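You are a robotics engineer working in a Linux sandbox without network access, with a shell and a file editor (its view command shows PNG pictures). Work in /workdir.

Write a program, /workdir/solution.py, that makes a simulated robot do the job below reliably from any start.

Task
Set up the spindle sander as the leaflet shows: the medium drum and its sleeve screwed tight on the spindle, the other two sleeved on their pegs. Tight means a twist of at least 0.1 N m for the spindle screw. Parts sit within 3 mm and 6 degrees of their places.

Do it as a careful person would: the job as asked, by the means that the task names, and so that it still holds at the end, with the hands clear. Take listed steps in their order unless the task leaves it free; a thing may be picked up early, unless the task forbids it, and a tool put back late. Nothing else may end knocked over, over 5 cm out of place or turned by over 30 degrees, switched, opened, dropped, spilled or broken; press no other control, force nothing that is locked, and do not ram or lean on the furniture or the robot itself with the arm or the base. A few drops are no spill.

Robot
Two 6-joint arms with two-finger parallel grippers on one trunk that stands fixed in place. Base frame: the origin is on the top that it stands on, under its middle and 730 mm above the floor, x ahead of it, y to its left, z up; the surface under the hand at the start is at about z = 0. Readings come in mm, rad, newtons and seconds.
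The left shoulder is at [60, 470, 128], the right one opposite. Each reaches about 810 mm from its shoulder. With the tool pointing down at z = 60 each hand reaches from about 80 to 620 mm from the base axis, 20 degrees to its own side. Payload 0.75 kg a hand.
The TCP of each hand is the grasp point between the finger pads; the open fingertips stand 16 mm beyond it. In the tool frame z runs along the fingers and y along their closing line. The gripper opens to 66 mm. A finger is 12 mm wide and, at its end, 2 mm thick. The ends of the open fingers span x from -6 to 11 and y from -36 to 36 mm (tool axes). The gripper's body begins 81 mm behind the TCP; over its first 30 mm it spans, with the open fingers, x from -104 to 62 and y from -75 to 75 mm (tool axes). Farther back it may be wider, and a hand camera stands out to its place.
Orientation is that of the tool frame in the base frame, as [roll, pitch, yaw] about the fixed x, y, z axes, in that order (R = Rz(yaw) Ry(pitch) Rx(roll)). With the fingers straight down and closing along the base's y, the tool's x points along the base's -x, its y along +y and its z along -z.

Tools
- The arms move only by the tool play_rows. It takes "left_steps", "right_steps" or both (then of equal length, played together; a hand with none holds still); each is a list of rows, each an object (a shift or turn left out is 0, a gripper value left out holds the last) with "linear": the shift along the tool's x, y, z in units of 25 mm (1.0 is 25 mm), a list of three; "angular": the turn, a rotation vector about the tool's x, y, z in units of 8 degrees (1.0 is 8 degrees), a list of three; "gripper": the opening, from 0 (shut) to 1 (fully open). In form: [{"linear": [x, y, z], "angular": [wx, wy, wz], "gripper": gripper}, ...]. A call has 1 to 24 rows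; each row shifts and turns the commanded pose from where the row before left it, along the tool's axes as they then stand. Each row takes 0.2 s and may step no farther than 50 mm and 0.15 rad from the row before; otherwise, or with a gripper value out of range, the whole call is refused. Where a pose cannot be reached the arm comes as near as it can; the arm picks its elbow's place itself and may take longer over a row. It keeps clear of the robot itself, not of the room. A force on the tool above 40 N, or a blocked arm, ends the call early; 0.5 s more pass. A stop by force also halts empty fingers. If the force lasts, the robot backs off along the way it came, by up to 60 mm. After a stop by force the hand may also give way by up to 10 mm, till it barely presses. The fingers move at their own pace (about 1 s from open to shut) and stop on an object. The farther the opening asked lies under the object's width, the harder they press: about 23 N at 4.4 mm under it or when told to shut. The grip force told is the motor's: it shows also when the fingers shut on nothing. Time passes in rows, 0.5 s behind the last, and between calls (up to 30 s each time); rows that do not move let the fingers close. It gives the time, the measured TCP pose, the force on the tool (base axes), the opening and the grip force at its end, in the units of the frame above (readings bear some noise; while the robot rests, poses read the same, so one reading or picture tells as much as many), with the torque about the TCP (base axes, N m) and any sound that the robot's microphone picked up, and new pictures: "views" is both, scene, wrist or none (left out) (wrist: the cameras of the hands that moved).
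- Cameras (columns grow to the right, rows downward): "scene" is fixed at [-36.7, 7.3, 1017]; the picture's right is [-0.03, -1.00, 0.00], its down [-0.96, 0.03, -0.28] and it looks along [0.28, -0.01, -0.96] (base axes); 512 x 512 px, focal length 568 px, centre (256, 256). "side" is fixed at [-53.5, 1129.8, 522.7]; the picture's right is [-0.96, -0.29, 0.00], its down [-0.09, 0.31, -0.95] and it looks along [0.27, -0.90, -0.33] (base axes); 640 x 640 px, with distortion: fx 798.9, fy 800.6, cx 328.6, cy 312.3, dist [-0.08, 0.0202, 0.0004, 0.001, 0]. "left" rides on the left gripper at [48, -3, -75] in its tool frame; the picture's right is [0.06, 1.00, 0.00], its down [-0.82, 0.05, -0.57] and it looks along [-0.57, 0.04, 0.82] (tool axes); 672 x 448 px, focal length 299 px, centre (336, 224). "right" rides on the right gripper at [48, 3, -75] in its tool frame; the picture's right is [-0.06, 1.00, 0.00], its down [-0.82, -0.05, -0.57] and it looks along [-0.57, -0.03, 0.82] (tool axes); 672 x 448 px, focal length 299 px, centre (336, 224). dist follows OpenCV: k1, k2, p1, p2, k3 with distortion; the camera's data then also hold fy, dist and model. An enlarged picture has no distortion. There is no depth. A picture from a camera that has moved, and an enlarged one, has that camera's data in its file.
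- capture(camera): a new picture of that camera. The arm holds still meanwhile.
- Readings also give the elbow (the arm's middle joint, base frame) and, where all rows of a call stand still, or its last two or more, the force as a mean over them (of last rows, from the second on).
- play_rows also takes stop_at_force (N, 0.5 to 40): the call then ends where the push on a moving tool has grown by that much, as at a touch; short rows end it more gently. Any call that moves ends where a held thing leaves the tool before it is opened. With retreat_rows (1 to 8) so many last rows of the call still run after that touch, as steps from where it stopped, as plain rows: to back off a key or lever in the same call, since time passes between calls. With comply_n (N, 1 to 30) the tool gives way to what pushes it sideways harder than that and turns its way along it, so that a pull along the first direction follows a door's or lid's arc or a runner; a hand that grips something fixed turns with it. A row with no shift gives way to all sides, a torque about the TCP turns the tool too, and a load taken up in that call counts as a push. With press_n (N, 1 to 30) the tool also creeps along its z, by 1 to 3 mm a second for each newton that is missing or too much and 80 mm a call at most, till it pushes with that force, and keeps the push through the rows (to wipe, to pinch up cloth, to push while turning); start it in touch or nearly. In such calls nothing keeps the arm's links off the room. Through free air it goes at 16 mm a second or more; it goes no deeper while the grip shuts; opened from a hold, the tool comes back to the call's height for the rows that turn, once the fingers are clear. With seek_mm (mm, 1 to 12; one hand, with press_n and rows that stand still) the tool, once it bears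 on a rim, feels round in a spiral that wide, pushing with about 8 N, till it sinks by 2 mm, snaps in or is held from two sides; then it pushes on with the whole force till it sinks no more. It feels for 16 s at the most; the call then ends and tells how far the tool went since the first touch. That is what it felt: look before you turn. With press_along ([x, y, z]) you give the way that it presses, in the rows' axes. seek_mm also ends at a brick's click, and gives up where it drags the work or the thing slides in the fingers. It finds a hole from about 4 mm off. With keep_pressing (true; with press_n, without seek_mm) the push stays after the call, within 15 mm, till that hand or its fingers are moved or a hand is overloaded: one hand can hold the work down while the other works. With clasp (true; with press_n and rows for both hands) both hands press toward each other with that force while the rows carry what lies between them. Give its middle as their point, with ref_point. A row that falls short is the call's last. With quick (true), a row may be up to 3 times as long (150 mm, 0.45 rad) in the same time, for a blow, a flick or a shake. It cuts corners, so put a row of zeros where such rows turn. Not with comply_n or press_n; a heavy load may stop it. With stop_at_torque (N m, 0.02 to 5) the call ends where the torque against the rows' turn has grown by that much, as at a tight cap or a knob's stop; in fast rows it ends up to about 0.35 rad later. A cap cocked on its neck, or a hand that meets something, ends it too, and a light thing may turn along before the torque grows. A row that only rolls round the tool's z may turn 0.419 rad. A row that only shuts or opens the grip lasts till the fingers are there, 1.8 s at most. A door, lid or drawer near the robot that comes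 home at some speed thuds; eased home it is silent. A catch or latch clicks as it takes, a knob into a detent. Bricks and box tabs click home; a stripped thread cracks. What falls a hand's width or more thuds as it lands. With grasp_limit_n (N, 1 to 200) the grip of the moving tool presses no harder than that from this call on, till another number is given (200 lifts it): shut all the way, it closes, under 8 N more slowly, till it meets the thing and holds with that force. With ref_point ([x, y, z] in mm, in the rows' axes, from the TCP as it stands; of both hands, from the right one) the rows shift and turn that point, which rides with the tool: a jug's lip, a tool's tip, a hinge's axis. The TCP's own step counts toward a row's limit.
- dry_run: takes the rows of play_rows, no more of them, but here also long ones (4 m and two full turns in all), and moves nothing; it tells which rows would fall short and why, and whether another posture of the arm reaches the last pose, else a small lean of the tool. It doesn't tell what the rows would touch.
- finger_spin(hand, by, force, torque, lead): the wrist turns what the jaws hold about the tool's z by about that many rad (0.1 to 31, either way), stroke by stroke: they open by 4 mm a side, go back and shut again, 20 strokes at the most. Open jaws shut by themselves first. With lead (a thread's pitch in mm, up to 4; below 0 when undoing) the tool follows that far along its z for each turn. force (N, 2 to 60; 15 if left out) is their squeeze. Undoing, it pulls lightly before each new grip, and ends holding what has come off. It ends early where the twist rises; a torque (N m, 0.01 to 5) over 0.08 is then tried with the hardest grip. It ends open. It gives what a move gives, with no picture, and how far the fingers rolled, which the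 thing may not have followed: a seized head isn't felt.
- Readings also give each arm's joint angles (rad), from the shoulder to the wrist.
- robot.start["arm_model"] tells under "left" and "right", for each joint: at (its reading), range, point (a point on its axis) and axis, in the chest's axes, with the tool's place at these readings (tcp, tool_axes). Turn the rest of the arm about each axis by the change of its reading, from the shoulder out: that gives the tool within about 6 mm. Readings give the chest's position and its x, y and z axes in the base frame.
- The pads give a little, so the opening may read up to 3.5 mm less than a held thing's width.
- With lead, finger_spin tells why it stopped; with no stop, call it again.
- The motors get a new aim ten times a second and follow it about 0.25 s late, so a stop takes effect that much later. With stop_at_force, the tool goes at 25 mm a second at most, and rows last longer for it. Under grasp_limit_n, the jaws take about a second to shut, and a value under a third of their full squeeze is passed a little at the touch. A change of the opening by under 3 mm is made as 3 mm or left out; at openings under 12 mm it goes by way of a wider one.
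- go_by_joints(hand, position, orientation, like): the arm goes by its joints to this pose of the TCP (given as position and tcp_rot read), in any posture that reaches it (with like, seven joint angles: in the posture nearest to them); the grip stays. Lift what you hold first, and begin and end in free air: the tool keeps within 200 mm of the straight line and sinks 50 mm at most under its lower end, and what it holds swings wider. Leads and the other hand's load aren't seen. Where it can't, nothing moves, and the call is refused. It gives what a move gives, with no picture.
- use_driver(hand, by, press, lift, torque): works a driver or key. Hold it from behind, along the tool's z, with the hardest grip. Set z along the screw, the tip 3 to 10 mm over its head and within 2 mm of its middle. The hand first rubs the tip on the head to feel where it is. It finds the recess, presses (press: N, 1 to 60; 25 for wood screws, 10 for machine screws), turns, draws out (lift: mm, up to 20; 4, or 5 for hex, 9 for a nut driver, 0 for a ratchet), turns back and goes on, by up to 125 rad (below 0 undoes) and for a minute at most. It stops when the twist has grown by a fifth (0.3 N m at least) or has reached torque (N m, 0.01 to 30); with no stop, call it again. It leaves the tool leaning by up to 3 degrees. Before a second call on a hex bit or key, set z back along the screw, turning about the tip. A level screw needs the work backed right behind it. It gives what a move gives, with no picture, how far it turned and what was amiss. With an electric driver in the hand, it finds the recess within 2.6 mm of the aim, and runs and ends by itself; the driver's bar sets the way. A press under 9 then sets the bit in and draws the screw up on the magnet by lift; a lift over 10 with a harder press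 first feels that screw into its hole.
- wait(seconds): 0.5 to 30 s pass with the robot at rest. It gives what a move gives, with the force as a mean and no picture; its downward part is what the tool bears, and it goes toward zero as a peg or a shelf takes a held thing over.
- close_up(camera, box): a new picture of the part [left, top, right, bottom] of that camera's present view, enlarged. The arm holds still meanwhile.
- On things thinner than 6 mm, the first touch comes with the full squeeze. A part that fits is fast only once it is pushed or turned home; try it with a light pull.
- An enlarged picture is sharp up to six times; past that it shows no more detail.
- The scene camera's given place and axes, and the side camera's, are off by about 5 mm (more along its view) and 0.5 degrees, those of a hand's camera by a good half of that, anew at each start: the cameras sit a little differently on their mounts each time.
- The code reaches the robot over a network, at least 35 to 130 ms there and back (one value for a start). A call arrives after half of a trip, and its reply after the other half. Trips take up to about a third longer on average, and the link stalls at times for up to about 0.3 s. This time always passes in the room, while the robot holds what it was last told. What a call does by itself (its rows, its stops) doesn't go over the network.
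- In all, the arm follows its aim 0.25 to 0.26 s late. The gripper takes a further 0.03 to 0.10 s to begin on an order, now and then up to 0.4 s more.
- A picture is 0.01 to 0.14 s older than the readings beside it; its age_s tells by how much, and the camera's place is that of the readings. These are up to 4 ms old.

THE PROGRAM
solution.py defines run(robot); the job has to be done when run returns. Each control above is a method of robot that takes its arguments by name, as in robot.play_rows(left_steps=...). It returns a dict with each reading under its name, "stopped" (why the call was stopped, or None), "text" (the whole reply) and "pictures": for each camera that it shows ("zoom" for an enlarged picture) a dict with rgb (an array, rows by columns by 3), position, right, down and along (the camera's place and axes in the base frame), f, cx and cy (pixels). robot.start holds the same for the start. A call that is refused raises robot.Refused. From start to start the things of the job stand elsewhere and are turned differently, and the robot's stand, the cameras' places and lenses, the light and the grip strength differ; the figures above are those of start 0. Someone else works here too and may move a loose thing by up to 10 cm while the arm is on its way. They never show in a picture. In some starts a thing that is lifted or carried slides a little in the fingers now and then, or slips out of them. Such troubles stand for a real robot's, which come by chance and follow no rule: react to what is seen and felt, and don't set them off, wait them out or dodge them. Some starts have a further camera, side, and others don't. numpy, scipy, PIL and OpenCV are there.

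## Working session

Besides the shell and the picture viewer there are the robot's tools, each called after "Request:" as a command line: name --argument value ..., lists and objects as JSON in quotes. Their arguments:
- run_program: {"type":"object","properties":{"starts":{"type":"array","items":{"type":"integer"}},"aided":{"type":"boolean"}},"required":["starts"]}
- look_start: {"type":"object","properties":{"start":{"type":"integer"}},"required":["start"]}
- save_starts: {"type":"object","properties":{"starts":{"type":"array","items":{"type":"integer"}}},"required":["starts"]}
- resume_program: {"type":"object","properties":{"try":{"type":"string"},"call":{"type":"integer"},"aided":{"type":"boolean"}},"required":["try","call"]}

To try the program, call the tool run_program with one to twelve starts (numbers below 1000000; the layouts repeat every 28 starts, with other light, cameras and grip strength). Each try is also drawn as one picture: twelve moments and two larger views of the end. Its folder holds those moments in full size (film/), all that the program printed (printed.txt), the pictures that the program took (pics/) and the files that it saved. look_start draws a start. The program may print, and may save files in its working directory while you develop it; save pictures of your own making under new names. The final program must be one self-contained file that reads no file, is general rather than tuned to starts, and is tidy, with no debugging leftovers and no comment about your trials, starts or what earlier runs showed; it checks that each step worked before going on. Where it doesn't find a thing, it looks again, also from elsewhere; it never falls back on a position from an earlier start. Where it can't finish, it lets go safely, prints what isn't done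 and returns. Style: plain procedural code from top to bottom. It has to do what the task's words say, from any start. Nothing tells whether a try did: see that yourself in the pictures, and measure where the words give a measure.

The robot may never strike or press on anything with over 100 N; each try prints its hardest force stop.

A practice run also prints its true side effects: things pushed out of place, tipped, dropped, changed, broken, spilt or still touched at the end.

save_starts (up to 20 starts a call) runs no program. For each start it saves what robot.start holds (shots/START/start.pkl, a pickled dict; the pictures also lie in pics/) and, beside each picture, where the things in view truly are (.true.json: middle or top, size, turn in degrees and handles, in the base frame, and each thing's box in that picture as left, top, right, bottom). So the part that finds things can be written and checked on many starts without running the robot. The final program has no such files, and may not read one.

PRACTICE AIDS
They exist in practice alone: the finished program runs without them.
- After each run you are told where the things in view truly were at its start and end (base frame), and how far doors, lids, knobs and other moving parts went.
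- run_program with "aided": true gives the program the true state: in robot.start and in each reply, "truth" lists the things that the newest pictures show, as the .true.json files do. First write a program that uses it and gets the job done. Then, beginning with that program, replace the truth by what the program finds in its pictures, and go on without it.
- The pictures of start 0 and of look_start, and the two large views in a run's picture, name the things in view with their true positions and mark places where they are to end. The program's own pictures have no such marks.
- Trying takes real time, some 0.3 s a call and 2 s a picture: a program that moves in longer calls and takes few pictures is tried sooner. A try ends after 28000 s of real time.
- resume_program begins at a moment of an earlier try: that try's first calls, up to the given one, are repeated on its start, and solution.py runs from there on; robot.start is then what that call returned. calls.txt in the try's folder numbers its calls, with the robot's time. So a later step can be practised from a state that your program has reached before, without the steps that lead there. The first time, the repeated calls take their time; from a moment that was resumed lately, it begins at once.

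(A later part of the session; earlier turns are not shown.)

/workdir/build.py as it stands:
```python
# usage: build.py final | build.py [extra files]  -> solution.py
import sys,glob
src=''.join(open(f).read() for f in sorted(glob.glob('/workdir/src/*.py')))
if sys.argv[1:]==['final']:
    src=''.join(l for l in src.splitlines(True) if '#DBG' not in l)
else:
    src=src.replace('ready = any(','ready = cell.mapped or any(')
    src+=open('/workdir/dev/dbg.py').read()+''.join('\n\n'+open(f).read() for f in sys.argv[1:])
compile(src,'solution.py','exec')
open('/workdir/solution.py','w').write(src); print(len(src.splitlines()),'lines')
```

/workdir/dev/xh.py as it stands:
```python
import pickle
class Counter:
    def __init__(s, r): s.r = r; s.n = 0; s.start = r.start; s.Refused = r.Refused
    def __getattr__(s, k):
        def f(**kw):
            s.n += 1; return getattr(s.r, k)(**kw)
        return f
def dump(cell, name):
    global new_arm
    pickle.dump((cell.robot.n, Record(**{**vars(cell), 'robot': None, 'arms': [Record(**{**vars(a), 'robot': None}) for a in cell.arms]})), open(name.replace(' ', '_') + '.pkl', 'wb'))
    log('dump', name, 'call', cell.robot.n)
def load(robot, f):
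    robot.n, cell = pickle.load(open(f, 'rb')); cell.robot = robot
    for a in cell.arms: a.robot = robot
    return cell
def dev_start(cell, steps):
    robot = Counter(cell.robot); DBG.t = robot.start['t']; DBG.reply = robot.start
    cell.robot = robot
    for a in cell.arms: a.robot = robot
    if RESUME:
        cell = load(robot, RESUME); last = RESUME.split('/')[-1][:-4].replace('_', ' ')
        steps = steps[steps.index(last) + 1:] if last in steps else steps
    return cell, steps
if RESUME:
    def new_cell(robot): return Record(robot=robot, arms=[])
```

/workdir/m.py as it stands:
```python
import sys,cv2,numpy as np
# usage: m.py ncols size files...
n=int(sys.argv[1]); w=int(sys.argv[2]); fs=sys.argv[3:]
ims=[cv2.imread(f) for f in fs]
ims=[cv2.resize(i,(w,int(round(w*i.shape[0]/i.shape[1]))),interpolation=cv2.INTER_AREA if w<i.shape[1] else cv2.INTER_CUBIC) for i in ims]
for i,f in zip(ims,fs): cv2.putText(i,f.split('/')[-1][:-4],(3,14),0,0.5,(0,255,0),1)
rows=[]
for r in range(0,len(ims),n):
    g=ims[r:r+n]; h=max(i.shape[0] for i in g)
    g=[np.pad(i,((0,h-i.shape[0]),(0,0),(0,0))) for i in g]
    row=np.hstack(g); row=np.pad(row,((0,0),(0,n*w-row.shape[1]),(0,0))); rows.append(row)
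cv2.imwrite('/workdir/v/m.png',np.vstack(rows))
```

```bash
cd /workdir && echo "RESUME=None" > dev/res.py; python3 build.py final && python3 dev/lint.py 2>/dev/null; python3 build.py dev/res.py dev/xh.py
```

```text
2498 lines
long 2178 124 return [(1.1, flat[0], FLAT_DOUBT), (0.93, flat[1], FLAT_DOU
long 2218 122 cost += pose_cost(solids, arm.hand, cell.driver @ grasp, (0,
unused ['run']
board_edges unused {'eye'}
leaflet_edges unused {'eye'}
fit_mount unused {'eye'}
sink unused {'step'}
find_socket unused {'eye'}
press_driver unused {'spell'}
drive_screw unused {'step'}
run UNDEFINED {'refusal'}
0 debug traces
2628 lines
```

Request:
run_program --starts '[204,205,206,207,208,209,210,211,212,213,214,215]'

```text
start 204: the program ran to its end; ended at 813 s after 493 calls; force stops 0; side effects: none; picture: runs/053_start204/film.png
truly, at the start (base frame, mm): spindle sander middle [343.0, -47.0, 82.0], turned -89.0 degrees; bottom washer middle [414.0, 146.0, 23.0], turned -89.0 degrees; medium rubber drum middle [315.0, 231.0, 47.0], turned 139.0 degrees; medium sanding sleeve middle [498.0, 34.0, 47.0], turned -132.0 degrees; small rubber drum middle [301.0, -339.0, 47.0], turned 46.0 degrees; small sanding sleeve middle [175.0, -201.0, 15.0], turned 91.0 degrees; large rubber drum middle [467.0, -218.0, 47.0], turned 177.0 degrees; large sanding sleeve middle [386.0, -371.0, 47.0], turned -161.0 degrees; throat ring middle [408.0, 231.0, 26.0], turned -89.0 degrees; clamp disc middle [440.0, -299.0, 17.0], turned -172.0 degrees; spindle screw middle [534.0, -38.0, 16.0], turned 4.0 degrees; spindle sander board middle [383.0, -44.0, 12.0], turned -89.0 degrees; electric cross screwdriver middle [487.0, -382.0, 171.0], turned -89.0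 degrees; way bar (green end pushed in: it drives in; red: o middle [482.0, -382.0, 120.0], slid to 5.0 (shut -5.0, open 5.0); electric cross screwdriver shaft middle [488.0, -382.0, 67.0], turned to -0.0 degrees (shut 0.0, open 360.0); tool block middle [488.0, -383.0, 47.0], turned -89.0 degrees
truly, at the end (base frame, mm): spindle sander middle [343.0, -47.0, 82.0], turned -89.0 degrees; bottom washer middle [342.0, 0.0, 76.0], turned -57.0 degrees; medium rubber drum middle [342.0, 0.0, 114.0], turned -170.0 degrees; medium sanding sleeve middle [342.0, 0.0, 113.0], turned -129.0 degrees; small rubber drum middle [299.0, -137.0, 63.0], turned 65.0 degrees; small sanding sleeve middle [299.0, -136.0, 63.0], turned -36.0 degrees; large rubber drum middle [376.0, -136.0, 63.0], turned -143.0 degrees; large sanding sleeve middle [376.0, -137.0, 63.0], turned 117.0 degrees; throat ring middle [342.0, 0.0, 78.0], turned -109.0 degrees; clamp disc middle [342.0, 0.0, 153.0], turned -65.0 degrees; spindle screw middle [342.0, 0.0, 149.0], turned -131.0 degrees; electric cross screwdriver middle [482.0, -380.0, 171.0], turned -89.0 degrees; way bar (green end pushed in: it drives in; red: o middle [477.0, -382.0, 120.0], slid to 5.0 (shut -5.0, open 5.0); electric cross screwdriver shaft middle [483.0, -383.0, 67.0], turned to -2586.0 degrees (shut 0.0, open 360.0); tool block middle [483.0, -383.0, 47.0], turned -89.0 degrees
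truly, parts that move: way bar (green end pushed in: it drives in; red: o slides from -5 (shut) to 5 (open) mm: 5 at the start, 5 to 5 on the way, 5 at the end; electric cross screwdriver shaft turns from 0 (shut) to 360 (open) degrees: -0 at the start, -2586 to 0.2 on the way, -2586 at the end
The sander is set up.

start 205: the program ran to its end; ended at 1347 s after 689 calls; force stops 0; side effects: none; picture: runs/053_start205/film.png
truly, at the start (base frame, mm): spindle sander middle [298.0, 33.0, 82.0], turned -90.0 degrees; bottom washer middle [373.0, 225.0, 23.0], turned -90.0 degrees; medium rubber drum middle [320.0, 384.0, 47.0], turned -97.0 degrees; medium sanding sleeve middle [425.0, 48.0, 47.0], turned 174.0 degrees; small rubber drum middle [140.0, -46.0, 13.0], turned 90.0 degrees; small sanding sleeve middle [262.0, -213.0, 47.0], turned -69.0 degrees; large rubber drum middle [444.0, -79.0, 47.0], turned -54.0 degrees; large sanding sleeve middle [466.0, -174.0, 47.0], turned 158.0 degrees; throat ring middle [368.0, 310.0, 26.0], turned -90.0 degrees; clamp disc middle [344.0, -157.0, 17.0], turned 177.0 degrees; spindle screw middle [508.0, 350.0, 4.0], turned -69.0 degrees; electric cross screwdriver middle [437.0, -305.0, 171.0], turned -90.0 degrees; way bar (green end pushed in: it drives in; red: o middle [432.0, -305.0, 120.0], slid to 5.0 (shut -5.0, open 5.0); tool block middle [438.0, -305.0, 47.0], turned -90.0 degrees
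truly, at the end (base frame, mm): spindle sander middle [298.0, 33.0, 82.0], turned -90.0 degrees; bottom washer middle [298.0, 80.0, 76.0], turned -54.0 degrees; medium rubber drum middle [298.0, 80.0, 114.0], turned -84.0 degrees; medium sanding sleeve middle [298.0, 80.0, 113.0], turned 130.0 degrees; small rubber drum middle [253.0, -57.0, 63.0], turned 8.0 degrees; small sanding sleeve middle [253.0, -56.0, 63.0], turned -113.0 degrees; large rubber drum middle [330.0, -56.0, 63.0], turned -42.0 degrees; large sanding sleeve middle [331.0, -57.0, 63.0], turned 178.0 degrees; throat ring middle [299.0, 80.0, 78.0], turned -74.0 degrees; clamp disc middle [298.0, 81.0, 153.0], turned -104.0 degrees; spindle screw middle [298.0, 80.0, 149.0], turned -112.0 degrees; electric cross screwdriver middle [433.0, -305.0, 171.0], turned -91.0 degrees; way bar (green end pushed in: it drives in; red: o middle [428.0, -305.0, 120.0], slid to 5.0 (shut -5.0, open 5.0); tool block middle [434.0, -306.0, 47.0], turned -90.0 degrees
truly, parts that move: way bar (green end pushed in: it drives in; red: o slides from -5 (shut) to 5 (open) mm: 5 at the start, 5 to 5 on the way, 5 at the end; electric cross screwdriver shaft turns from 0 (shut) to 360 (open) degrees: -0 at the start, -2653.5 to -0 on the way, -2653.5 at the end
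The sander is set up.

start 206: the program ran to its end; ended at 911 s after 515 calls; force stops 0; side effects: none; picture: runs/053_start206/film.png
truly, at the start (base frame, mm): spindle sander middle [229.0, 40.0, 79.0], turned -157.0 degrees; bottom washer middle [423.0, 175.0, 23.0], turned -90.0 degrees; medium rubber drum middle [466.0, -78.0, 47.0], turned -115.0 degrees; medium sanding sleeve middle [462.0, 360.0, 47.0], turned -15.0 degrees; small rubber drum middle [532.0, -69.0, 47.0], turned 43.0 degrees; small sanding sleeve middle [405.0, -310.0, 47.0], turned -170.0 degrees; large rubber drum middle [487.0, 97.0, 47.0], turned -83.0 degrees; large sanding sleeve middle [407.0, -237.0, 47.0], turned -122.0 degrees; throat ring middle [418.0, 260.0, 26.0], turned -90.0 degrees; clamp disc middle [225.0, -141.0, 15.0], turned -168.0 degrees; spindle screw middle [363.0, 304.0, 16.0], turned 156.0 degrees; spindle sander board middle [388.0, -15.0, 12.0], turned -90.0 degrees; electric cross screwdriver middle [487.0, -354.0, 171.0], turned -90.0 degrees; way bar (green end pushed in: it drives in; red: o middle [482.0, -354.0, 120.0], slid to 5.0 (shut -5.0, open 5.0); spindle sander leaflet middle [677.0, 9.0, 133.0], turned -88.0 degrees; electric cross screwdriver shaft middle [488.0, -355.0, 67.0], turned to -0.0 degrees (shut 0.0, open 360.0)
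truly, at the end (base frame, mm): spindle sander middle [228.0, 40.0, 79.0], turned -157.0 degrees; bottom washer middle [272.0, 58.0, 75.0], turned -108.0 degrees; medium rubber drum middle [271.0, 58.0, 113.0], turned -146.0 degrees; medium sanding sleeve middle [271.0, 58.0, 112.0], turned -63.0 degrees; small rubber drum middle [129.0, 46.0, 56.0], turned 135.0 degrees; small sanding sleeve middle [129.0, 46.0, 55.0], turned -53.0 degrees; large rubber drum middle [160.0, -25.0, 57.0], turned -58.0 degrees; large sanding sleeve middle [160.0, -24.0, 57.0], turned 144.0 degrees; throat ring middle [271.0, 58.0, 77.0], turned -117.0 degrees; clamp disc middle [269.0, 58.0, 152.0], turned 107.0 degrees; spindle screw middle [269.0, 58.0, 148.0], turned -146.0 degrees; electric cross screwdriver middle [485.0, -356.0, 171.0], turned -90.0 degrees; way bar (green end pushed in: it drives in; red: o middle [480.0, -356.0, 121.0], slid to 5.0 (shut -5.0, open 5.0); electric cross screwdriver shaft middle [485.0, -355.0, 67.0], turned to -2426.0 degrees (shut 0.0, open 360.0); tool block middle [485.0, -355.0, 47.0], turned -90.0 degrees
truly, parts that move: way bar (green end pushed in: it drives in; red: o slides from -5 (shut) to 5 (open) mm: 5 at the start, 5 to 5 on the way, 5 at the end; electric cross screwdriver shaft turns from 0 (shut) to 360 (open) degrees: -0 at the start, -2426 to 0.5 on the way, -2426 at the end
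The sander is set up.

start 207: the program ran to its end; ended at 905 s after 516 calls; force stops 0; side effects: none; picture: runs/053_start207/film.png
truly, at the start (base frame, mm): spindle sander middle [220.0, -119.0, 80.0], turned 21.0 degrees; bottom washer middle [350.0, 100.0, 23.0], turned -88.0 degrees; medium rubber drum middle [422.0, 264.0, 47.0], turned 47.0 degrees; medium sanding sleeve middle [434.0, -64.0, 47.0], turned 140.0 degrees; small rubber drum middle [281.0, -339.0, 47.0], turned 151.0 degrees; small sanding sleeve middle [170.0, -298.0, 47.0], turned 115.0 degrees; large rubber drum middle [430.0, -325.0, 47.0], turned -102.0 degrees; large sanding sleeve middle [346.0, -324.0, 47.0], turned 106.0 degrees; throat ring middle [342.0, 185.0, 26.0], turned -88.0 degrees; clamp disc middle [271.0, -398.0, 17.0], turned -81.0 degrees; spindle screw middle [298.0, 125.0, 16.0], turned -161.0 degrees; spindle sander board middle [322.0, -91.0, 12.0], turned -88.0 degrees; electric cross screwdriver middle [432.0, -427.0, 171.0], turned -88.0 degrees; way bar (green end pushed in: it drives in; red: o middle [428.0, -427.0, 120.0], slid to 5.0 (shut -5.0, open 5.0); spindle sander leaflet middle [620.0, -24.0, 133.0], turned -87.0 degrees; electric cross screwdriver shaft middle [433.0, -427.0, 67.0], turned to -0.0 degrees (shut 0.0, open 360.0)
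truly, at the end (base frame, mm): spindle sander middle [220.0, -119.0, 80.0], turned 21.0 degrees; bottom washer middle [176.0, -136.0, 74.0], turned -63.0 degrees; medium rubber drum middle [175.0, -136.0, 111.0], turned -125.0 degrees; medium sanding sleeve middle [175.0, -136.0, 111.0], turned 48.0 degrees; small rubber drum middle [320.0, -130.0, 63.0], turned 76.0 degrees; small sanding sleeve middle [321.0, -129.0, 63.0], turned -49.0 degrees; large rubber drum middle [292.0, -59.0, 63.0], turned 37.0 degrees; large sanding sleeve middle [292.0, -58.0, 62.0], turned 173.0 degrees; throat ring middle [175.0, -136.0, 75.0], turned 178.0 degrees; clamp disc middle [174.0, -136.0, 150.0], turned -72.0 degrees; spindle screw middle [174.0, -136.0, 147.0], turned -122.0 degrees; electric cross screwdriver middle [432.0, -426.0, 171.0], turned -89.0 degrees; way bar (green end pushed in: it drives in; red: o middle [426.0, -426.0, 121.0], slid to 5.0 (shut -5.0, open 5.0); electric cross screwdriver shaft middle [430.0, -426.0, 67.0], turned to -2503.0 degrees (shut 0.0, open 360.0); tool block middle [430.0, -427.0, 47.0], turned -88.0 degrees
truly, parts that move: way bar (green end pushed in: it drives in; red: o slides from -5 (shut) to 5 (open) mm: 5 at the start, 5 to 5 on the way, 5 at the end; electric cross screwdriver shaft turns from 0 (shut) to 360 (open) degrees: -0 at the start, -2503 to 0.1 on the way, -2503 at the end
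The sander is set up.

start 208: the program ran to its end; ended at 944 s after 550 calls; force stops 0; side effects: none; picture: runs/053_start208/film.png
truly, at the start (base frame, mm): spindle sander middle [326.0, -31.0, 82.0], turned -90.0 degrees; bottom washer middle [402.0, 161.0, 23.0], turned -90.0 degrees; medium rubber drum middle [266.0, 170.0, 47.0], turned -112.0 degrees; medium sanding sleeve middle [476.0, 39.0, 47.0], turned 59.0 degrees; small rubber drum middle [397.0, -267.0, 47.0], turned -148.0 degrees; small sanding sleeve middle [306.0, -241.0, 47.0], turned 144.0 degrees; large rubber drum middle [253.0, -308.0, 47.0], turned -95.0 degrees; large sanding sleeve middle [483.0, -188.0, 47.0], turned -97.0 degrees; throat ring middle [398.0, 246.0, 26.0], turned -90.0 degrees; clamp disc middle [326.0, -333.0, 17.0], turned -66.0 degrees; spindle screw middle [340.0, 288.0, 16.0], turned -168.0 degrees; spindle sander board middle [366.0, -29.0, 12.0], turned -90.0 degrees; electric cross screwdriver middle [462.0, -369.0, 171.0], turned -90.0 degrees; way bar (green end pushed in: it drives in; red: o middle [458.0, -370.0, 120.0], slid to 5.0 (shut -5.0, open 5.0); tool block middle [464.0, -370.0, 47.0], turned -90.0 degrees; spindle sander leaflet middle [662.0, -58.0, 133.0], turned -85.0 degrees
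truly, at the end (base frame, mm): spindle sander middle [326.0, -31.0, 82.0], turned -90.0 degrees; bottom washer middle [327.0, 17.0, 76.0], turned 157.0 degrees; medium rubber drum middle [326.0, 17.0, 114.0], turned -99.0 degrees; medium sanding sleeve middle [326.0, 17.0, 113.0], turned 51.0 degrees; small rubber drum middle [281.0, -121.0, 63.0], turned -178.0 degrees; small sanding sleeve middle [281.0, -120.0, 63.0], turned 115.0 degrees; large rubber drum middle [358.0, -120.0, 63.0], turned -55.0 degrees; large sanding sleeve middle [358.0, -120.0, 63.0], turned -84.0 degrees; throat ring middle [327.0, 17.0, 78.0], turned 104.0 degrees; clamp disc middle [326.0, 17.0, 153.0], turned -165.0 degrees; spindle screw middle [326.0, 16.0, 149.0], turned -132.0 degrees; electric cross screwdriver middle [464.0, -370.0, 171.0], turned -76.0 degrees; way bar (green end pushed in: it drives in; red: o middle [458.0, -371.0, 121.0], slid to 5.0 (shut -5.0, open 5.0); tool block middle [462.0, -370.0, 47.0], turned -90.0 degrees
truly, parts that move: way bar (green end pushed in: it drives in; red: o slides from -5 (shut) to 5 (open) mm: 5 at the start, 5 to 5 on the way, 5 at the end; electric cross screwdriver shaft turns from 0 (shut) to 360 (open) degrees: -0 at the start, -2716.6 to 0.3 on the way, -2716.6 at the end
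The sander is set up.

start 209: the program ran to its end; ended at 980 s after 587 calls; force stops 0; side effects: none; picture: runs/053_start209/film.png
truly, at the start (base frame, mm): spindle sander middle [216.0, -84.0, 80.0], turned 95.0 degrees; bottom washer middle [409.0, 149.0, 23.0], turned -94.0 degrees; medium rubber drum middle [531.0, 281.0, 47.0], turned -88.0 degrees; medium sanding sleeve middle [467.0, 77.0, 47.0], turned -137.0 degrees; small rubber drum middle [503.0, -2.0, 47.0], turned -168.0 degrees; small sanding sleeve middle [218.0, -285.0, 47.0], turned 50.0 degrees; large rubber drum middle [439.0, -139.0, 47.0], turned 11.0 degrees; large sanding sleeve middle [317.0, -342.0, 47.0], turned -2.0 degrees; throat ring middle [409.0, 234.0, 26.0], turned -94.0 degrees; clamp disc middle [360.0, -268.0, 17.0], turned -138.0 degrees; spindle screw middle [406.0, -53.0, 16.0], turned -135.0 degrees; spindle sander board middle [362.0, -39.0, 12.0], turned -94.0 degrees; electric cross screwdriver middle [439.0, -384.0, 171.0], turned -94.0 degrees; way bar (green end pushed in: it drives in; red: o middle [434.0, -384.0, 120.0], slid to 5.0 (shut -5.0, open 5.0); electric cross screwdriver shaft middle [440.0, -384.0, 67.0], turned to -0.0 degrees (shut 0.0, open 360.0); tool block middle [440.0, -384.0, 47.0], turned -94.0 degrees
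truly, at the end (base frame, mm): spindle sander middle [215.0, -83.0, 80.0], turned 95.0 degrees; bottom washer middle [220.0, -131.0, 75.0], turned -102.0 degrees; medium rubber drum middle [218.0, -131.0, 112.0], turned -108.0 degrees; medium sanding sleeve middle [218.0, -131.0, 112.0], turned -101.0 degrees; small rubber drum middle [254.0, 10.0, 63.0], turned 92.0 degrees; small sanding sleeve middle [253.0, 10.0, 63.0], turned 12.0 degrees; large rubber drum middle [176.0, 3.0, 60.0], turned 42.0 degrees; large sanding sleeve middle [177.0, 3.0, 60.0], turned -62.0 degrees; throat ring middle [219.0, -131.0, 76.0], turned 91.0 degrees; clamp disc middle [216.0, -131.0, 151.0], turned 30.0 degrees; spindle screw middle [217.0, -131.0, 148.0], turned -92.0 degrees; electric cross screwdriver middle [436.0, -384.0, 171.0], turned -95.0 degrees; way bar (green end pushed in: it drives in; red: o middle [431.0, -383.0, 121.0], slid to 5.0 (shut -5.0, open 5.0); electric cross screwdriver shaft middle [436.0, -384.0, 67.0], turned to -2382.7 degrees (shut 0.0, open 360.0); tool block middle [436.0, -384.0, 47.0], turned -94.0 degrees
truly, parts that move: way bar (green end pushed in: it drives in; red: o slides from -5 (shut) to 5 (open) mm: 5 at the start, 5 to 5 on the way, 5 at the end; electric cross screwdriver shaft turns from 0 (shut) to 360 (open) degrees: -0 at the start, -2382.7 to 0.4 on the way, -2382.7 at the end
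The sander is set up.

start 210: the program ran to its end; ended at 798 s after 500 calls; force stops 0; side effects: none; picture: runs/053_start210/film.png
truly, at the start (base frame, mm): spindle sander middle [343.0, -83.0, 82.0], turned -90.0 degrees; bottom washer middle [420.0, 109.0, 23.0], turned -90.0 degrees; medium rubber drum middle [520.0, -66.0, 47.0], turned -16.0 degrees; medium sanding sleeve middle [504.0, 286.0, 47.0], turned 52.0 degrees; small rubber drum middle [348.0, -266.0, 47.0], turned -114.0 degrees; small sanding sleeve middle [265.0, -267.0, 47.0], turned -155.0 degrees; large rubber drum middle [304.0, -338.0, 47.0], turned 9.0 degrees; large sanding sleeve middle [450.0, -299.0, 47.0], turned 36.0 degrees; throat ring middle [415.0, 194.0, 26.0], turned -90.0 degrees; clamp disc middle [218.0, -149.0, 14.0], turned -115.0 degrees; spindle screw middle [333.0, 141.0, 16.0], turned -89.0 degrees; electric cross screwdriver middle [480.0, -422.0, 171.0], turned -90.0 degrees; tool block middle [481.0, -422.0, 47.0], turned -90.0 degrees; spindle sander board middle [383.0, -81.0, 12.0], turned -90.0 degrees; spindle sander leaflet middle [665.0, -93.0, 133.0], turned -91.0 degrees
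truly, at the end (base frame, mm): spindle sander middle [343.0, -83.0, 82.0], turned -90.0 degrees; bottom washer middle [344.0, -36.0, 76.0], turned -67.0 degrees; medium rubber drum middle [344.0, -35.0, 114.0], turned -53.0 degrees; medium sanding sleeve middle [344.0, -36.0, 113.0], turned -7.0 degrees; small rubber drum middle [298.0, -172.0, 63.0], turned -129.0 degrees; small sanding sleeve middle [298.0, -171.0, 63.0], turned 173.0 degrees; large rubber drum middle [375.0, -172.0, 63.0], turned 5.0 degrees; large sanding sleeve middle [376.0, -173.0, 63.0], turned 32.0 degrees; throat ring middle [344.0, -36.0, 78.0], turned -68.0 degrees; clamp disc middle [344.0, -35.0, 153.0], turned -119.0 degrees; spindle screw middle [344.0, -36.0, 149.0], turned -97.0 degrees; electric cross screwdriver middle [478.0, -420.0, 171.0], turned -91.0 degrees; way bar (green end pushed in: it drives in; red: o middle [473.0, -420.0, 121.0], slid to 5.0 (shut -5.0, open 5.0); electric cross screwdriver shaft middle [478.0, -421.0, 67.0], turned to -2368.3 degrees (shut 0.0, open 360.0); tool block middle [478.0, -422.0, 47.0], turned -90.0 degrees
truly, parts that move: way bar (green end pushed in: it drives in; red: o slides from -5 (shut) to 5 (open) mm: 5 at the start, 5 to 5 on the way, 5 at the end; electric cross screwdriver shaft turns from 0 (shut) to 360 (open) degrees: -0 at the start, -2368.3 to 0.1 on the way, -2368.3 at the end
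The sander is set up.

start 211: the program ran to its end; ended at 952 s after 552 calls; force stops 0; side effects: none; picture: runs/053_start211/film.png
truly, at the start (base frame, mm): spindle sander middle [183.0, 51.0, 80.0], turned -90.0 degrees; bottom washer middle [350.0, 193.0, 23.0], turned -90.0 degrees; medium rubber drum middle [410.0, 63.0, 47.0], turned 123.0 degrees; medium sanding sleeve middle [212.0, 239.0, 47.0], turned -85.0 degrees; small rubber drum middle [316.0, -79.0, 47.0], turned 114.0 degrees; small sanding sleeve middle [190.0, -256.0, 47.0], turned 121.0 degrees; large rubber drum middle [405.0, -200.0, 47.0], turned 82.0 degrees; large sanding sleeve middle [265.0, -259.0, 47.0], turned -40.0 degrees; throat ring middle [344.0, 278.0, 26.0], turned -90.0 degrees; clamp disc middle [208.0, -163.0, 17.0], turned 48.0 degrees; spindle screw middle [305.0, 348.0, 16.0], turned 18.0 degrees; spindle sander board middle [316.0, 2.0, 12.0], turned -90.0 degrees; electric cross screwdriver middle [417.0, -337.0, 171.0], turned -90.0 degrees; way bar (green end pushed in: it drives in; red: o middle [412.0, -337.0, 120.0], slid to 5.0 (shut -5.0, open 5.0); electric cross screwdriver shaft middle [418.0, -337.0, 67.0], turned to -0.1 degrees (shut 0.0, open 360.0); spindle sander leaflet middle [606.0, -146.0, 133.0], turned -91.0 degrees
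truly, at the end (base frame, mm): spindle sander middle [182.0, 51.0, 80.0], turned -90.0 degrees; bottom washer middle [183.0, 98.0, 75.0], turned -139.0 degrees; medium rubber drum middle [181.0, 99.0, 112.0], turned 129.0 degrees; medium sanding sleeve middle [181.0, 99.0, 111.0], turned -49.0 degrees; small rubber drum middle [138.0, -39.0, 59.0], turned 104.0 degrees; small sanding sleeve middle [137.0, -38.0, 59.0], turned 83.0 degrees; large rubber drum middle [216.0, -39.0, 62.0], turned 106.0 degrees; large sanding sleeve middle [216.0, -38.0, 62.0], turned 15.0 degrees; throat ring middle [182.0, 99.0, 76.0], turned -144.0 degrees; clamp disc middle [180.0, 99.0, 151.0], turned 69.0 degrees; electric cross screwdriver middle [415.0, -336.0, 171.0], turned -91.0 degrees; way bar (green end pushed in: it drives in; red: o middle [410.0, -336.0, 121.0], slid to 5.0 (shut -5.0, open 5.0); electric cross screwdriver shaft middle [414.0, -337.0, 67.0], turned to -2564.2 degrees (shut 0.0, open 360.0); tool block middle [414.0, -337.0, 47.0], turned -90.0 degrees
truly, parts that move: way bar (green end pushed in: it drives in; red: o slides from -5 (shut) to 5 (open) mm: 5 at the start, 5 to 5 on the way, 5 at the end; electric cross screwdriver shaft turns from 0 (shut) to 360 (open) degrees: -0.1 at the start, -2564.2 to 0.1 on the way, -2564.2 at the end
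The sander is set up.

start 212: the program ran to its end; ended at 863 s after 513 calls; force stops 0; side effects: none; picture: runs/053_start212/film.png
truly, at the start (base frame, mm): spindle sander middle [189.0, -46.0, 80.0], turned -85.0 degrees; bottom washer middle [349.0, 113.0, 23.0], turned -89.0 degrees; medium rubber drum middle [396.0, 288.0, 47.0], turned -172.0 degrees; medium sanding sleeve middle [450.0, 91.0, 47.0], turned 12.0 degrees; small rubber drum middle [163.0, -231.0, 47.0], turned 44.0 degrees; small sanding sleeve middle [341.0, -267.0, 47.0], turned -171.0 degrees; large rubber drum middle [440.0, -282.0, 47.0], turned -15.0 degrees; large sanding sleeve middle [423.0, -45.0, 47.0], turned 49.0 degrees; throat ring middle [342.0, 198.0, 26.0], turned -89.0 degrees; clamp disc middle [352.0, -410.0, 17.0], turned 138.0 degrees; spindle screw middle [414.0, -217.0, 16.0], turned 1.0 degrees; electric cross screwdriver middle [424.0, -415.0, 171.0], turned -89.0 degrees; way bar (green end pushed in: it drives in; red: o middle [419.0, -415.0, 120.0], slid to 5.0 (shut -5.0, open 5.0); electric cross screwdriver shaft middle [425.0, -415.0, 67.0], turned to -0.0 degrees (shut 0.0, open 360.0); tool block middle [425.0, -415.0, 47.0], turned -89.0 degrees; spindle sander board middle [318.0, -78.0, 12.0], turned -89.0 degrees
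truly, at the end (base frame, mm): spindle sander middle [189.0, -46.0, 80.0], turned -85.0 degrees; bottom washer middle [185.0, 2.0, 75.0], turned -126.0 degrees; medium rubber drum middle [184.0, 1.0, 112.0], turned -141.0 degrees; medium sanding sleeve middle [183.0, 2.0, 112.0], turned 65.0 degrees; small rubber drum middle [153.0, -138.0, 60.0], turned 68.0 degrees; small sanding sleeve middle [153.0, -138.0, 59.0], turned -18.0 degrees; large rubber drum middle [230.0, -132.0, 63.0], turned 30.0 degrees; large sanding sleeve middle [230.0, -132.0, 63.0], turned -56.0 degrees; throat ring middle [186.0, 2.0, 76.0], turned -54.0 degrees; clamp disc middle [182.0, 1.0, 151.0], turned -65.0 degrees; spindle screw middle [182.0, 2.0, 148.0], turned 76.0 degrees; electric cross screwdriver middle [418.0, -418.0, 171.0], turned -89.0 degrees; way bar (green end pushed in: it drives in; red: o middle [413.0, -417.0, 120.0], slid to 5.0 (shut -5.0, open 5.0); electric cross screwdriver shaft middle [419.0, -416.0, 67.0], turned to -2589.9 degrees (shut 0.0, open 360.0); tool block middle [420.0, -416.0, 47.0], turned -89.0 degrees
truly, parts that move: way bar (green end pushed in: it drives in; red: o slides from -5 (shut) to 5 (open) mm: 5 at the start, 5 to 5 on the way, 5 at the end; electric cross screwdriver shaft turns from 0 (shut) to 360 (open) degrees: -0 at the start, -2589.9 to -0 on the way, -2589.9 at the end
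The sander is set up.

start 213: the program ran to its end; ended at 1128 s after 618 calls; force stops 0; side effects: none; picture: runs/053_start213/film.png
truly, at the start (base frame, mm): spindle sander middle [351.0, 30.0, 82.0], turned -90.0 degrees; bottom washer middle [426.0, 222.0, 23.0], turned -90.0 degrees; medium rubber drum middle [320.0, 326.0, 47.0], turned -138.0 degrees; medium sanding sleeve middle [516.0, 61.0, 47.0], turned -151.0 degrees; small rubber drum middle [184.0, -7.0, 13.0], turned -90.0 degrees; small sanding sleeve middle [399.0, -315.0, 47.0], turned 92.0 degrees; large rubber drum middle [421.0, -147.0, 47.0], turned 102.0 degrees; large sanding sleeve middle [312.0, -230.0, 47.0], turned -34.0 degrees; throat ring middle [421.0, 307.0, 26.0], turned -90.0 degrees; clamp disc middle [225.0, -142.0, 14.0], turned -79.0 degrees; spindle screw middle [490.0, 268.0, 16.0], turned 123.0 degrees; spindle sander board middle [391.0, 32.0, 12.0], turned -90.0 degrees; electric cross screwdriver middle [490.0, -307.0, 171.0], turned -90.0 degrees; way bar (green end pushed in: it drives in; red: o middle [485.0, -307.0, 120.0], slid to 5.0 (shut -5.0, open 5.0); electric cross screwdriver shaft middle [491.0, -308.0, 67.0], turned to -0.0 degrees (shut 0.0, open 360.0); tool block middle [491.0, -308.0, 47.0], turned -90.0 degrees
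truly, at the end (base frame, mm): spindle sander middle [351.0, 30.0, 82.0], turned -90.0 degrees; bottom washer middle [351.0, 77.0, 76.0], turned -45.0 degrees; medium rubber drum middle [351.0, 77.0, 114.0], turned 85.0 degrees; medium sanding sleeve middle [351.0, 77.0, 113.0], turned -160.0 degrees; small rubber drum middle [306.0, -60.0, 63.0], turned 142.0 degrees; small sanding sleeve middle [306.0, -59.0, 63.0], turned 134.0 degrees; large rubber drum middle [383.0, -60.0, 63.0], turned 141.0 degrees; large sanding sleeve middle [383.0, -61.0, 63.0], turned 77.0 degrees; throat ring middle [351.0, 78.0, 78.0], turned -99.0 degrees; clamp disc middle [351.0, 77.0, 153.0], turned -167.0 degrees; spindle screw middle [351.0, 77.0, 149.0], turned -151.0 degrees; electric cross screwdriver middle [490.0, -306.0, 171.0], turned -92.0 degrees; way bar (green end pushed in: it drives in; red: o middle [484.0, -307.0, 121.0], slid to 5.0 (shut -5.0, open 5.0); electric cross screwdriver shaft middle [488.0, -308.0, 67.0], turned to -2529.1 degrees (shut 0.0, open 360.0); tool block middle [487.0, -308.0, 47.0], turned -90.0 degrees
truly, parts that move: way bar (green end pushed in: it drives in; red: o slides from -5 (shut) to 5 (open) mm: 5 at the start, 5 to 5 on the way, 5 at the end; electric cross screwdriver shaft turns from 0 (shut) to 360 (open) degrees: -0 at the start, -2529.1 to 0.5 on the way, -2529.1 at the end
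The sander is set up.

start 214: the program ran to its end; ended at 1056 s after 632 calls; force stops 0; side effects: none; picture: runs/053_start214/film.png
truly, at the start (base frame, mm): spindle sander middle [249.0, -44.0, 82.0], turned 129.0 degrees; bottom washer middle [400.0, 167.0, 23.0], turned -89.0 degrees; medium rubber drum middle [499.0, 121.0, 47.0], turned -126.0 degrees; medium sanding sleeve middle [407.0, 347.0, 47.0], turned 9.0 degrees; small rubber drum middle [214.0, -235.0, 47.0], turned -83.0 degrees; small sanding sleeve middle [445.0, 19.0, 47.0], turned 4.0 degrees; large rubber drum middle [307.0, -316.0, 47.0], turned -117.0 degrees; large sanding sleeve middle [496.0, -228.0, 47.0], turned 42.0 degrees; throat ring middle [394.0, 252.0, 26.0], turned -89.0 degrees; clamp disc middle [482.0, -86.0, 17.0], turned 147.0 degrees; spindle screw middle [432.0, -87.0, 16.0], turned -85.0 degrees; electric cross screwdriver middle [471.0, -362.0, 171.0], turned -89.0 degrees; way bar (green end pushed in: it drives in; red: o middle [467.0, -362.0, 120.0], slid to 5.0 (shut -5.0, open 5.0); electric cross screwdriver shaft middle [472.0, -362.0, 67.0], turned to -0.0 degrees (shut 0.0, open 360.0); spindle sander board middle [368.0, -24.0, 12.0], turned -89.0 degrees; tool block middle [472.0, -362.0, 47.0], turned -89.0 degrees
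truly, at the end (base frame, mm): spindle sander middle [249.0, -44.0, 82.0], turned 129.0 degrees; bottom washer middle [279.0, -81.0, 76.0], turned -93.0 degrees; medium rubber drum middle [279.0, -81.0, 114.0], turned -132.0 degrees; medium sanding sleeve middle [280.0, -81.0, 113.0], turned -179.0 degrees; small rubber drum middle [228.0, 53.0, 63.0], turned -86.0 degrees; small sanding sleeve middle [228.0, 53.0, 63.0], turned -73.0 degrees; large rubber drum middle [167.0, 5.0, 63.0], turned -34.0 degrees; large sanding sleeve middle [167.0, 5.0, 63.0], turned 94.0 degrees; throat ring middle [279.0, -81.0, 78.0], turned -11.0 degrees; clamp disc middle [279.0, -82.0, 153.0], turned 9.0 degrees; spindle screw middle [279.0, -81.0, 149.0], turned -102.0 degrees; electric cross screwdriver middle [470.0, -366.0, 171.0], turned -91.0 degrees; way bar (green end pushed in: it drives in; red: o middle [464.0, -365.0, 121.0], slid to 5.0 (shut -5.0, open 5.0); electric cross screwdriver shaft middle [468.0, -364.0, 67.0], turned to -2595.8 degrees (shut 0.0, open 360.0); tool block middle [468.0, -363.0, 47.0], turned -88.0 degrees
truly, parts that move: way bar (green end pushed in: it drives in; red: o slides from -5 (shut) to 5 (open) mm: 5 at the start, 5 to 5 on the way, 5 at the end; electric cross screwdriver shaft turns from 0 (shut) to 360 (open) degrees: -0 at the start, -2595.8 to 0.5 on the way, -2595.8 at the end
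The screw slipped out of the fingers.
The sander is set up.

start 215: the program ran to its end; ended at 858 s after 500 calls; force stops 0; side effects: none; picture: runs/053_start215/film.png
truly, at the start (base frame, mm): spindle sander middle [253.0, -100.0, 80.0], turned -4.0 degrees; bottom washer middle [374.0, 152.0, 23.0], turned -91.0 degrees; medium rubber drum middle [282.0, 122.0, 47.0], turned 147.0 degrees; medium sanding sleeve middle [367.0, 78.0, 47.0], turned 5.0 degrees; small rubber drum middle [370.0, -233.0, 47.0], turned -124.0 degrees; small sanding sleeve middle [454.0, -80.0, 47.0], turned -62.0 degrees; large rubber drum middle [475.0, 50.0, 47.0], turned -7.0 degrees; large sanding sleeve middle [448.0, -164.0, 47.0], turned -79.0 degrees; throat ring middle [370.0, 238.0, 26.0], turned -91.0 degrees; clamp disc middle [297.0, -280.0, 17.0], turned -96.0 degrees; spindle screw middle [285.0, 69.0, 16.0], turned 83.0 degrees; spindle sander board middle [337.0, -37.0, 12.0], turned -91.0 degrees; electric cross screwdriver middle [433.0, -378.0, 171.0], turned -91.0 degrees; way bar (green end pushed in: it drives in; red: o middle [428.0, -378.0, 120.0], slid to 5.0 (shut -5.0, open 5.0); electric cross screwdriver shaft middle [434.0, -378.0, 67.0], turned to -0.0 degrees (shut 0.0, open 360.0); spindle sander leaflet middle [637.0, -67.0, 133.0], turned -92.0 degrees
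truly, at the end (base frame, mm): spindle sander middle [253.0, -100.0, 80.0], turned -4.0 degrees; bottom washer middle [206.0, -97.0, 74.0], turned -55.0 degrees; medium rubber drum middle [206.0, -97.0, 111.0], turned 90.0 degrees; medium sanding sleeve middle [205.0, -97.0, 111.0], turned -41.0 degrees; small rubber drum middle [340.0, -150.0, 63.0], turned -43.0 degrees; small sanding sleeve middle [341.0, -150.0, 62.0], turned 4.0 degrees; large rubber drum middle [346.0, -74.0, 63.0], turned -11.0 degrees; large sanding sleeve middle [346.0, -74.0, 62.0], turned 0.0 degrees; throat ring middle [206.0, -97.0, 76.0], turned 174.0 degrees; clamp disc middle [205.0, -97.0, 150.0], turned -74.0 degrees; spindle screw middle [205.0, -97.0, 147.0], turned 59.0 degrees; electric cross screwdriver middle [433.0, -380.0, 171.0], turned -91.0 degrees; way bar (green end pushed in: it drives in; red: o middle [427.0, -379.0, 121.0], slid to 5.0 (shut -5.0, open 5.0); electric cross screwdriver shaft middle [431.0, -378.0, 67.0], turned to -2419.2 degrees (shut 0.0, open 360.0); tool block middle [430.0, -378.0, 47.0], turned -91.0 degrees
truly, parts that move: way bar (green end pushed in: it drives in; red: o slides from -5 (shut) to 5 (open) mm: 5 at the start, 5 to 5 on the way, 5 at the end; electric cross screwdriver shaft turns from 0 (shut) to 360 (open) degrees: -0 at the start, -2419.3 to 0.4 on the way, -2419.2 at the end
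The sander is set up.
```

```bash
cd /workdir && cp -r src src_053; ls runs/053_start211/film | tail -4; for r in runs/053_*; do echo "$(basename $r): $(grep -E '^=====' $r/log.txt | awk '{n=$0; sub(/^===== /,"",n); sub(/ [0-9]+ .*/,"",n); c[n]++} END{for(k in c) if(c[k]>1) printf "%s x%d, ",k,c[k]}') shun $(grep -c '^shun' $r/log.txt) stop $(grep -c '^STOP' $r/log.txt) jam $(grep -c JAM $r/log.txt) adrift $(grep -c ADRIFT $r/log.txt) search $(grep -c '^  search' $r/log.txt) surveys $(grep -c '^survey' $r/log.txt)"; done; python3 m.py 2 700 $(ls runs/053_start211/film/* | tail -2)
```

```text
08_491s.png
09_608s.png
10_832s.png
11_952s.png
053_start204:  shun 0 stop 0 jam 0 adrift 0 search 0 surveys 1
053_start205: small drum x4, medium drum x2, screw x13,  shun 14 stop 0 jam 0 adrift 0 search 0 surveys 1
053_start206: medium drum x2, large sleeve x2,  shun 2 stop 0 jam 0 adrift 0 search 0 surveys 1
053_start207: medium drum x2,  shun 1 stop 0 jam 0 adrift 0 search 0 surveys 1
053_start208:  shun 0 stop 0 jam 0 adrift 0 search 0 surveys 1
053_start209: throat ring x2, screw x2,  shun 1 stop 0 jam 0 adrift 0 search 2 surveys 3
053_start210:  shun 0 stop 0 jam 0 adrift 0 search 0 surveys 1
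053_start211: clamp disc x2, screw x2,  shun 0 stop 0 jam 0 adrift 0 search 0 surveys 1
053_start212: screw x2,  shun 1 stop 0 jam 0 adrift 0 search 0 surveys 1
053_start213: small drum x4, large drum x3,  shun 3 stop 0 jam 0 adrift 0 search 0 surveys 2
053_start214: throat ring x2, screw x4,  shun 2 stop 1 jam 0 adrift 0 search 0 surveys 3
053_start215:  shun 0 stop 0 jam 0 adrift 0 search 0 surveys 1
```

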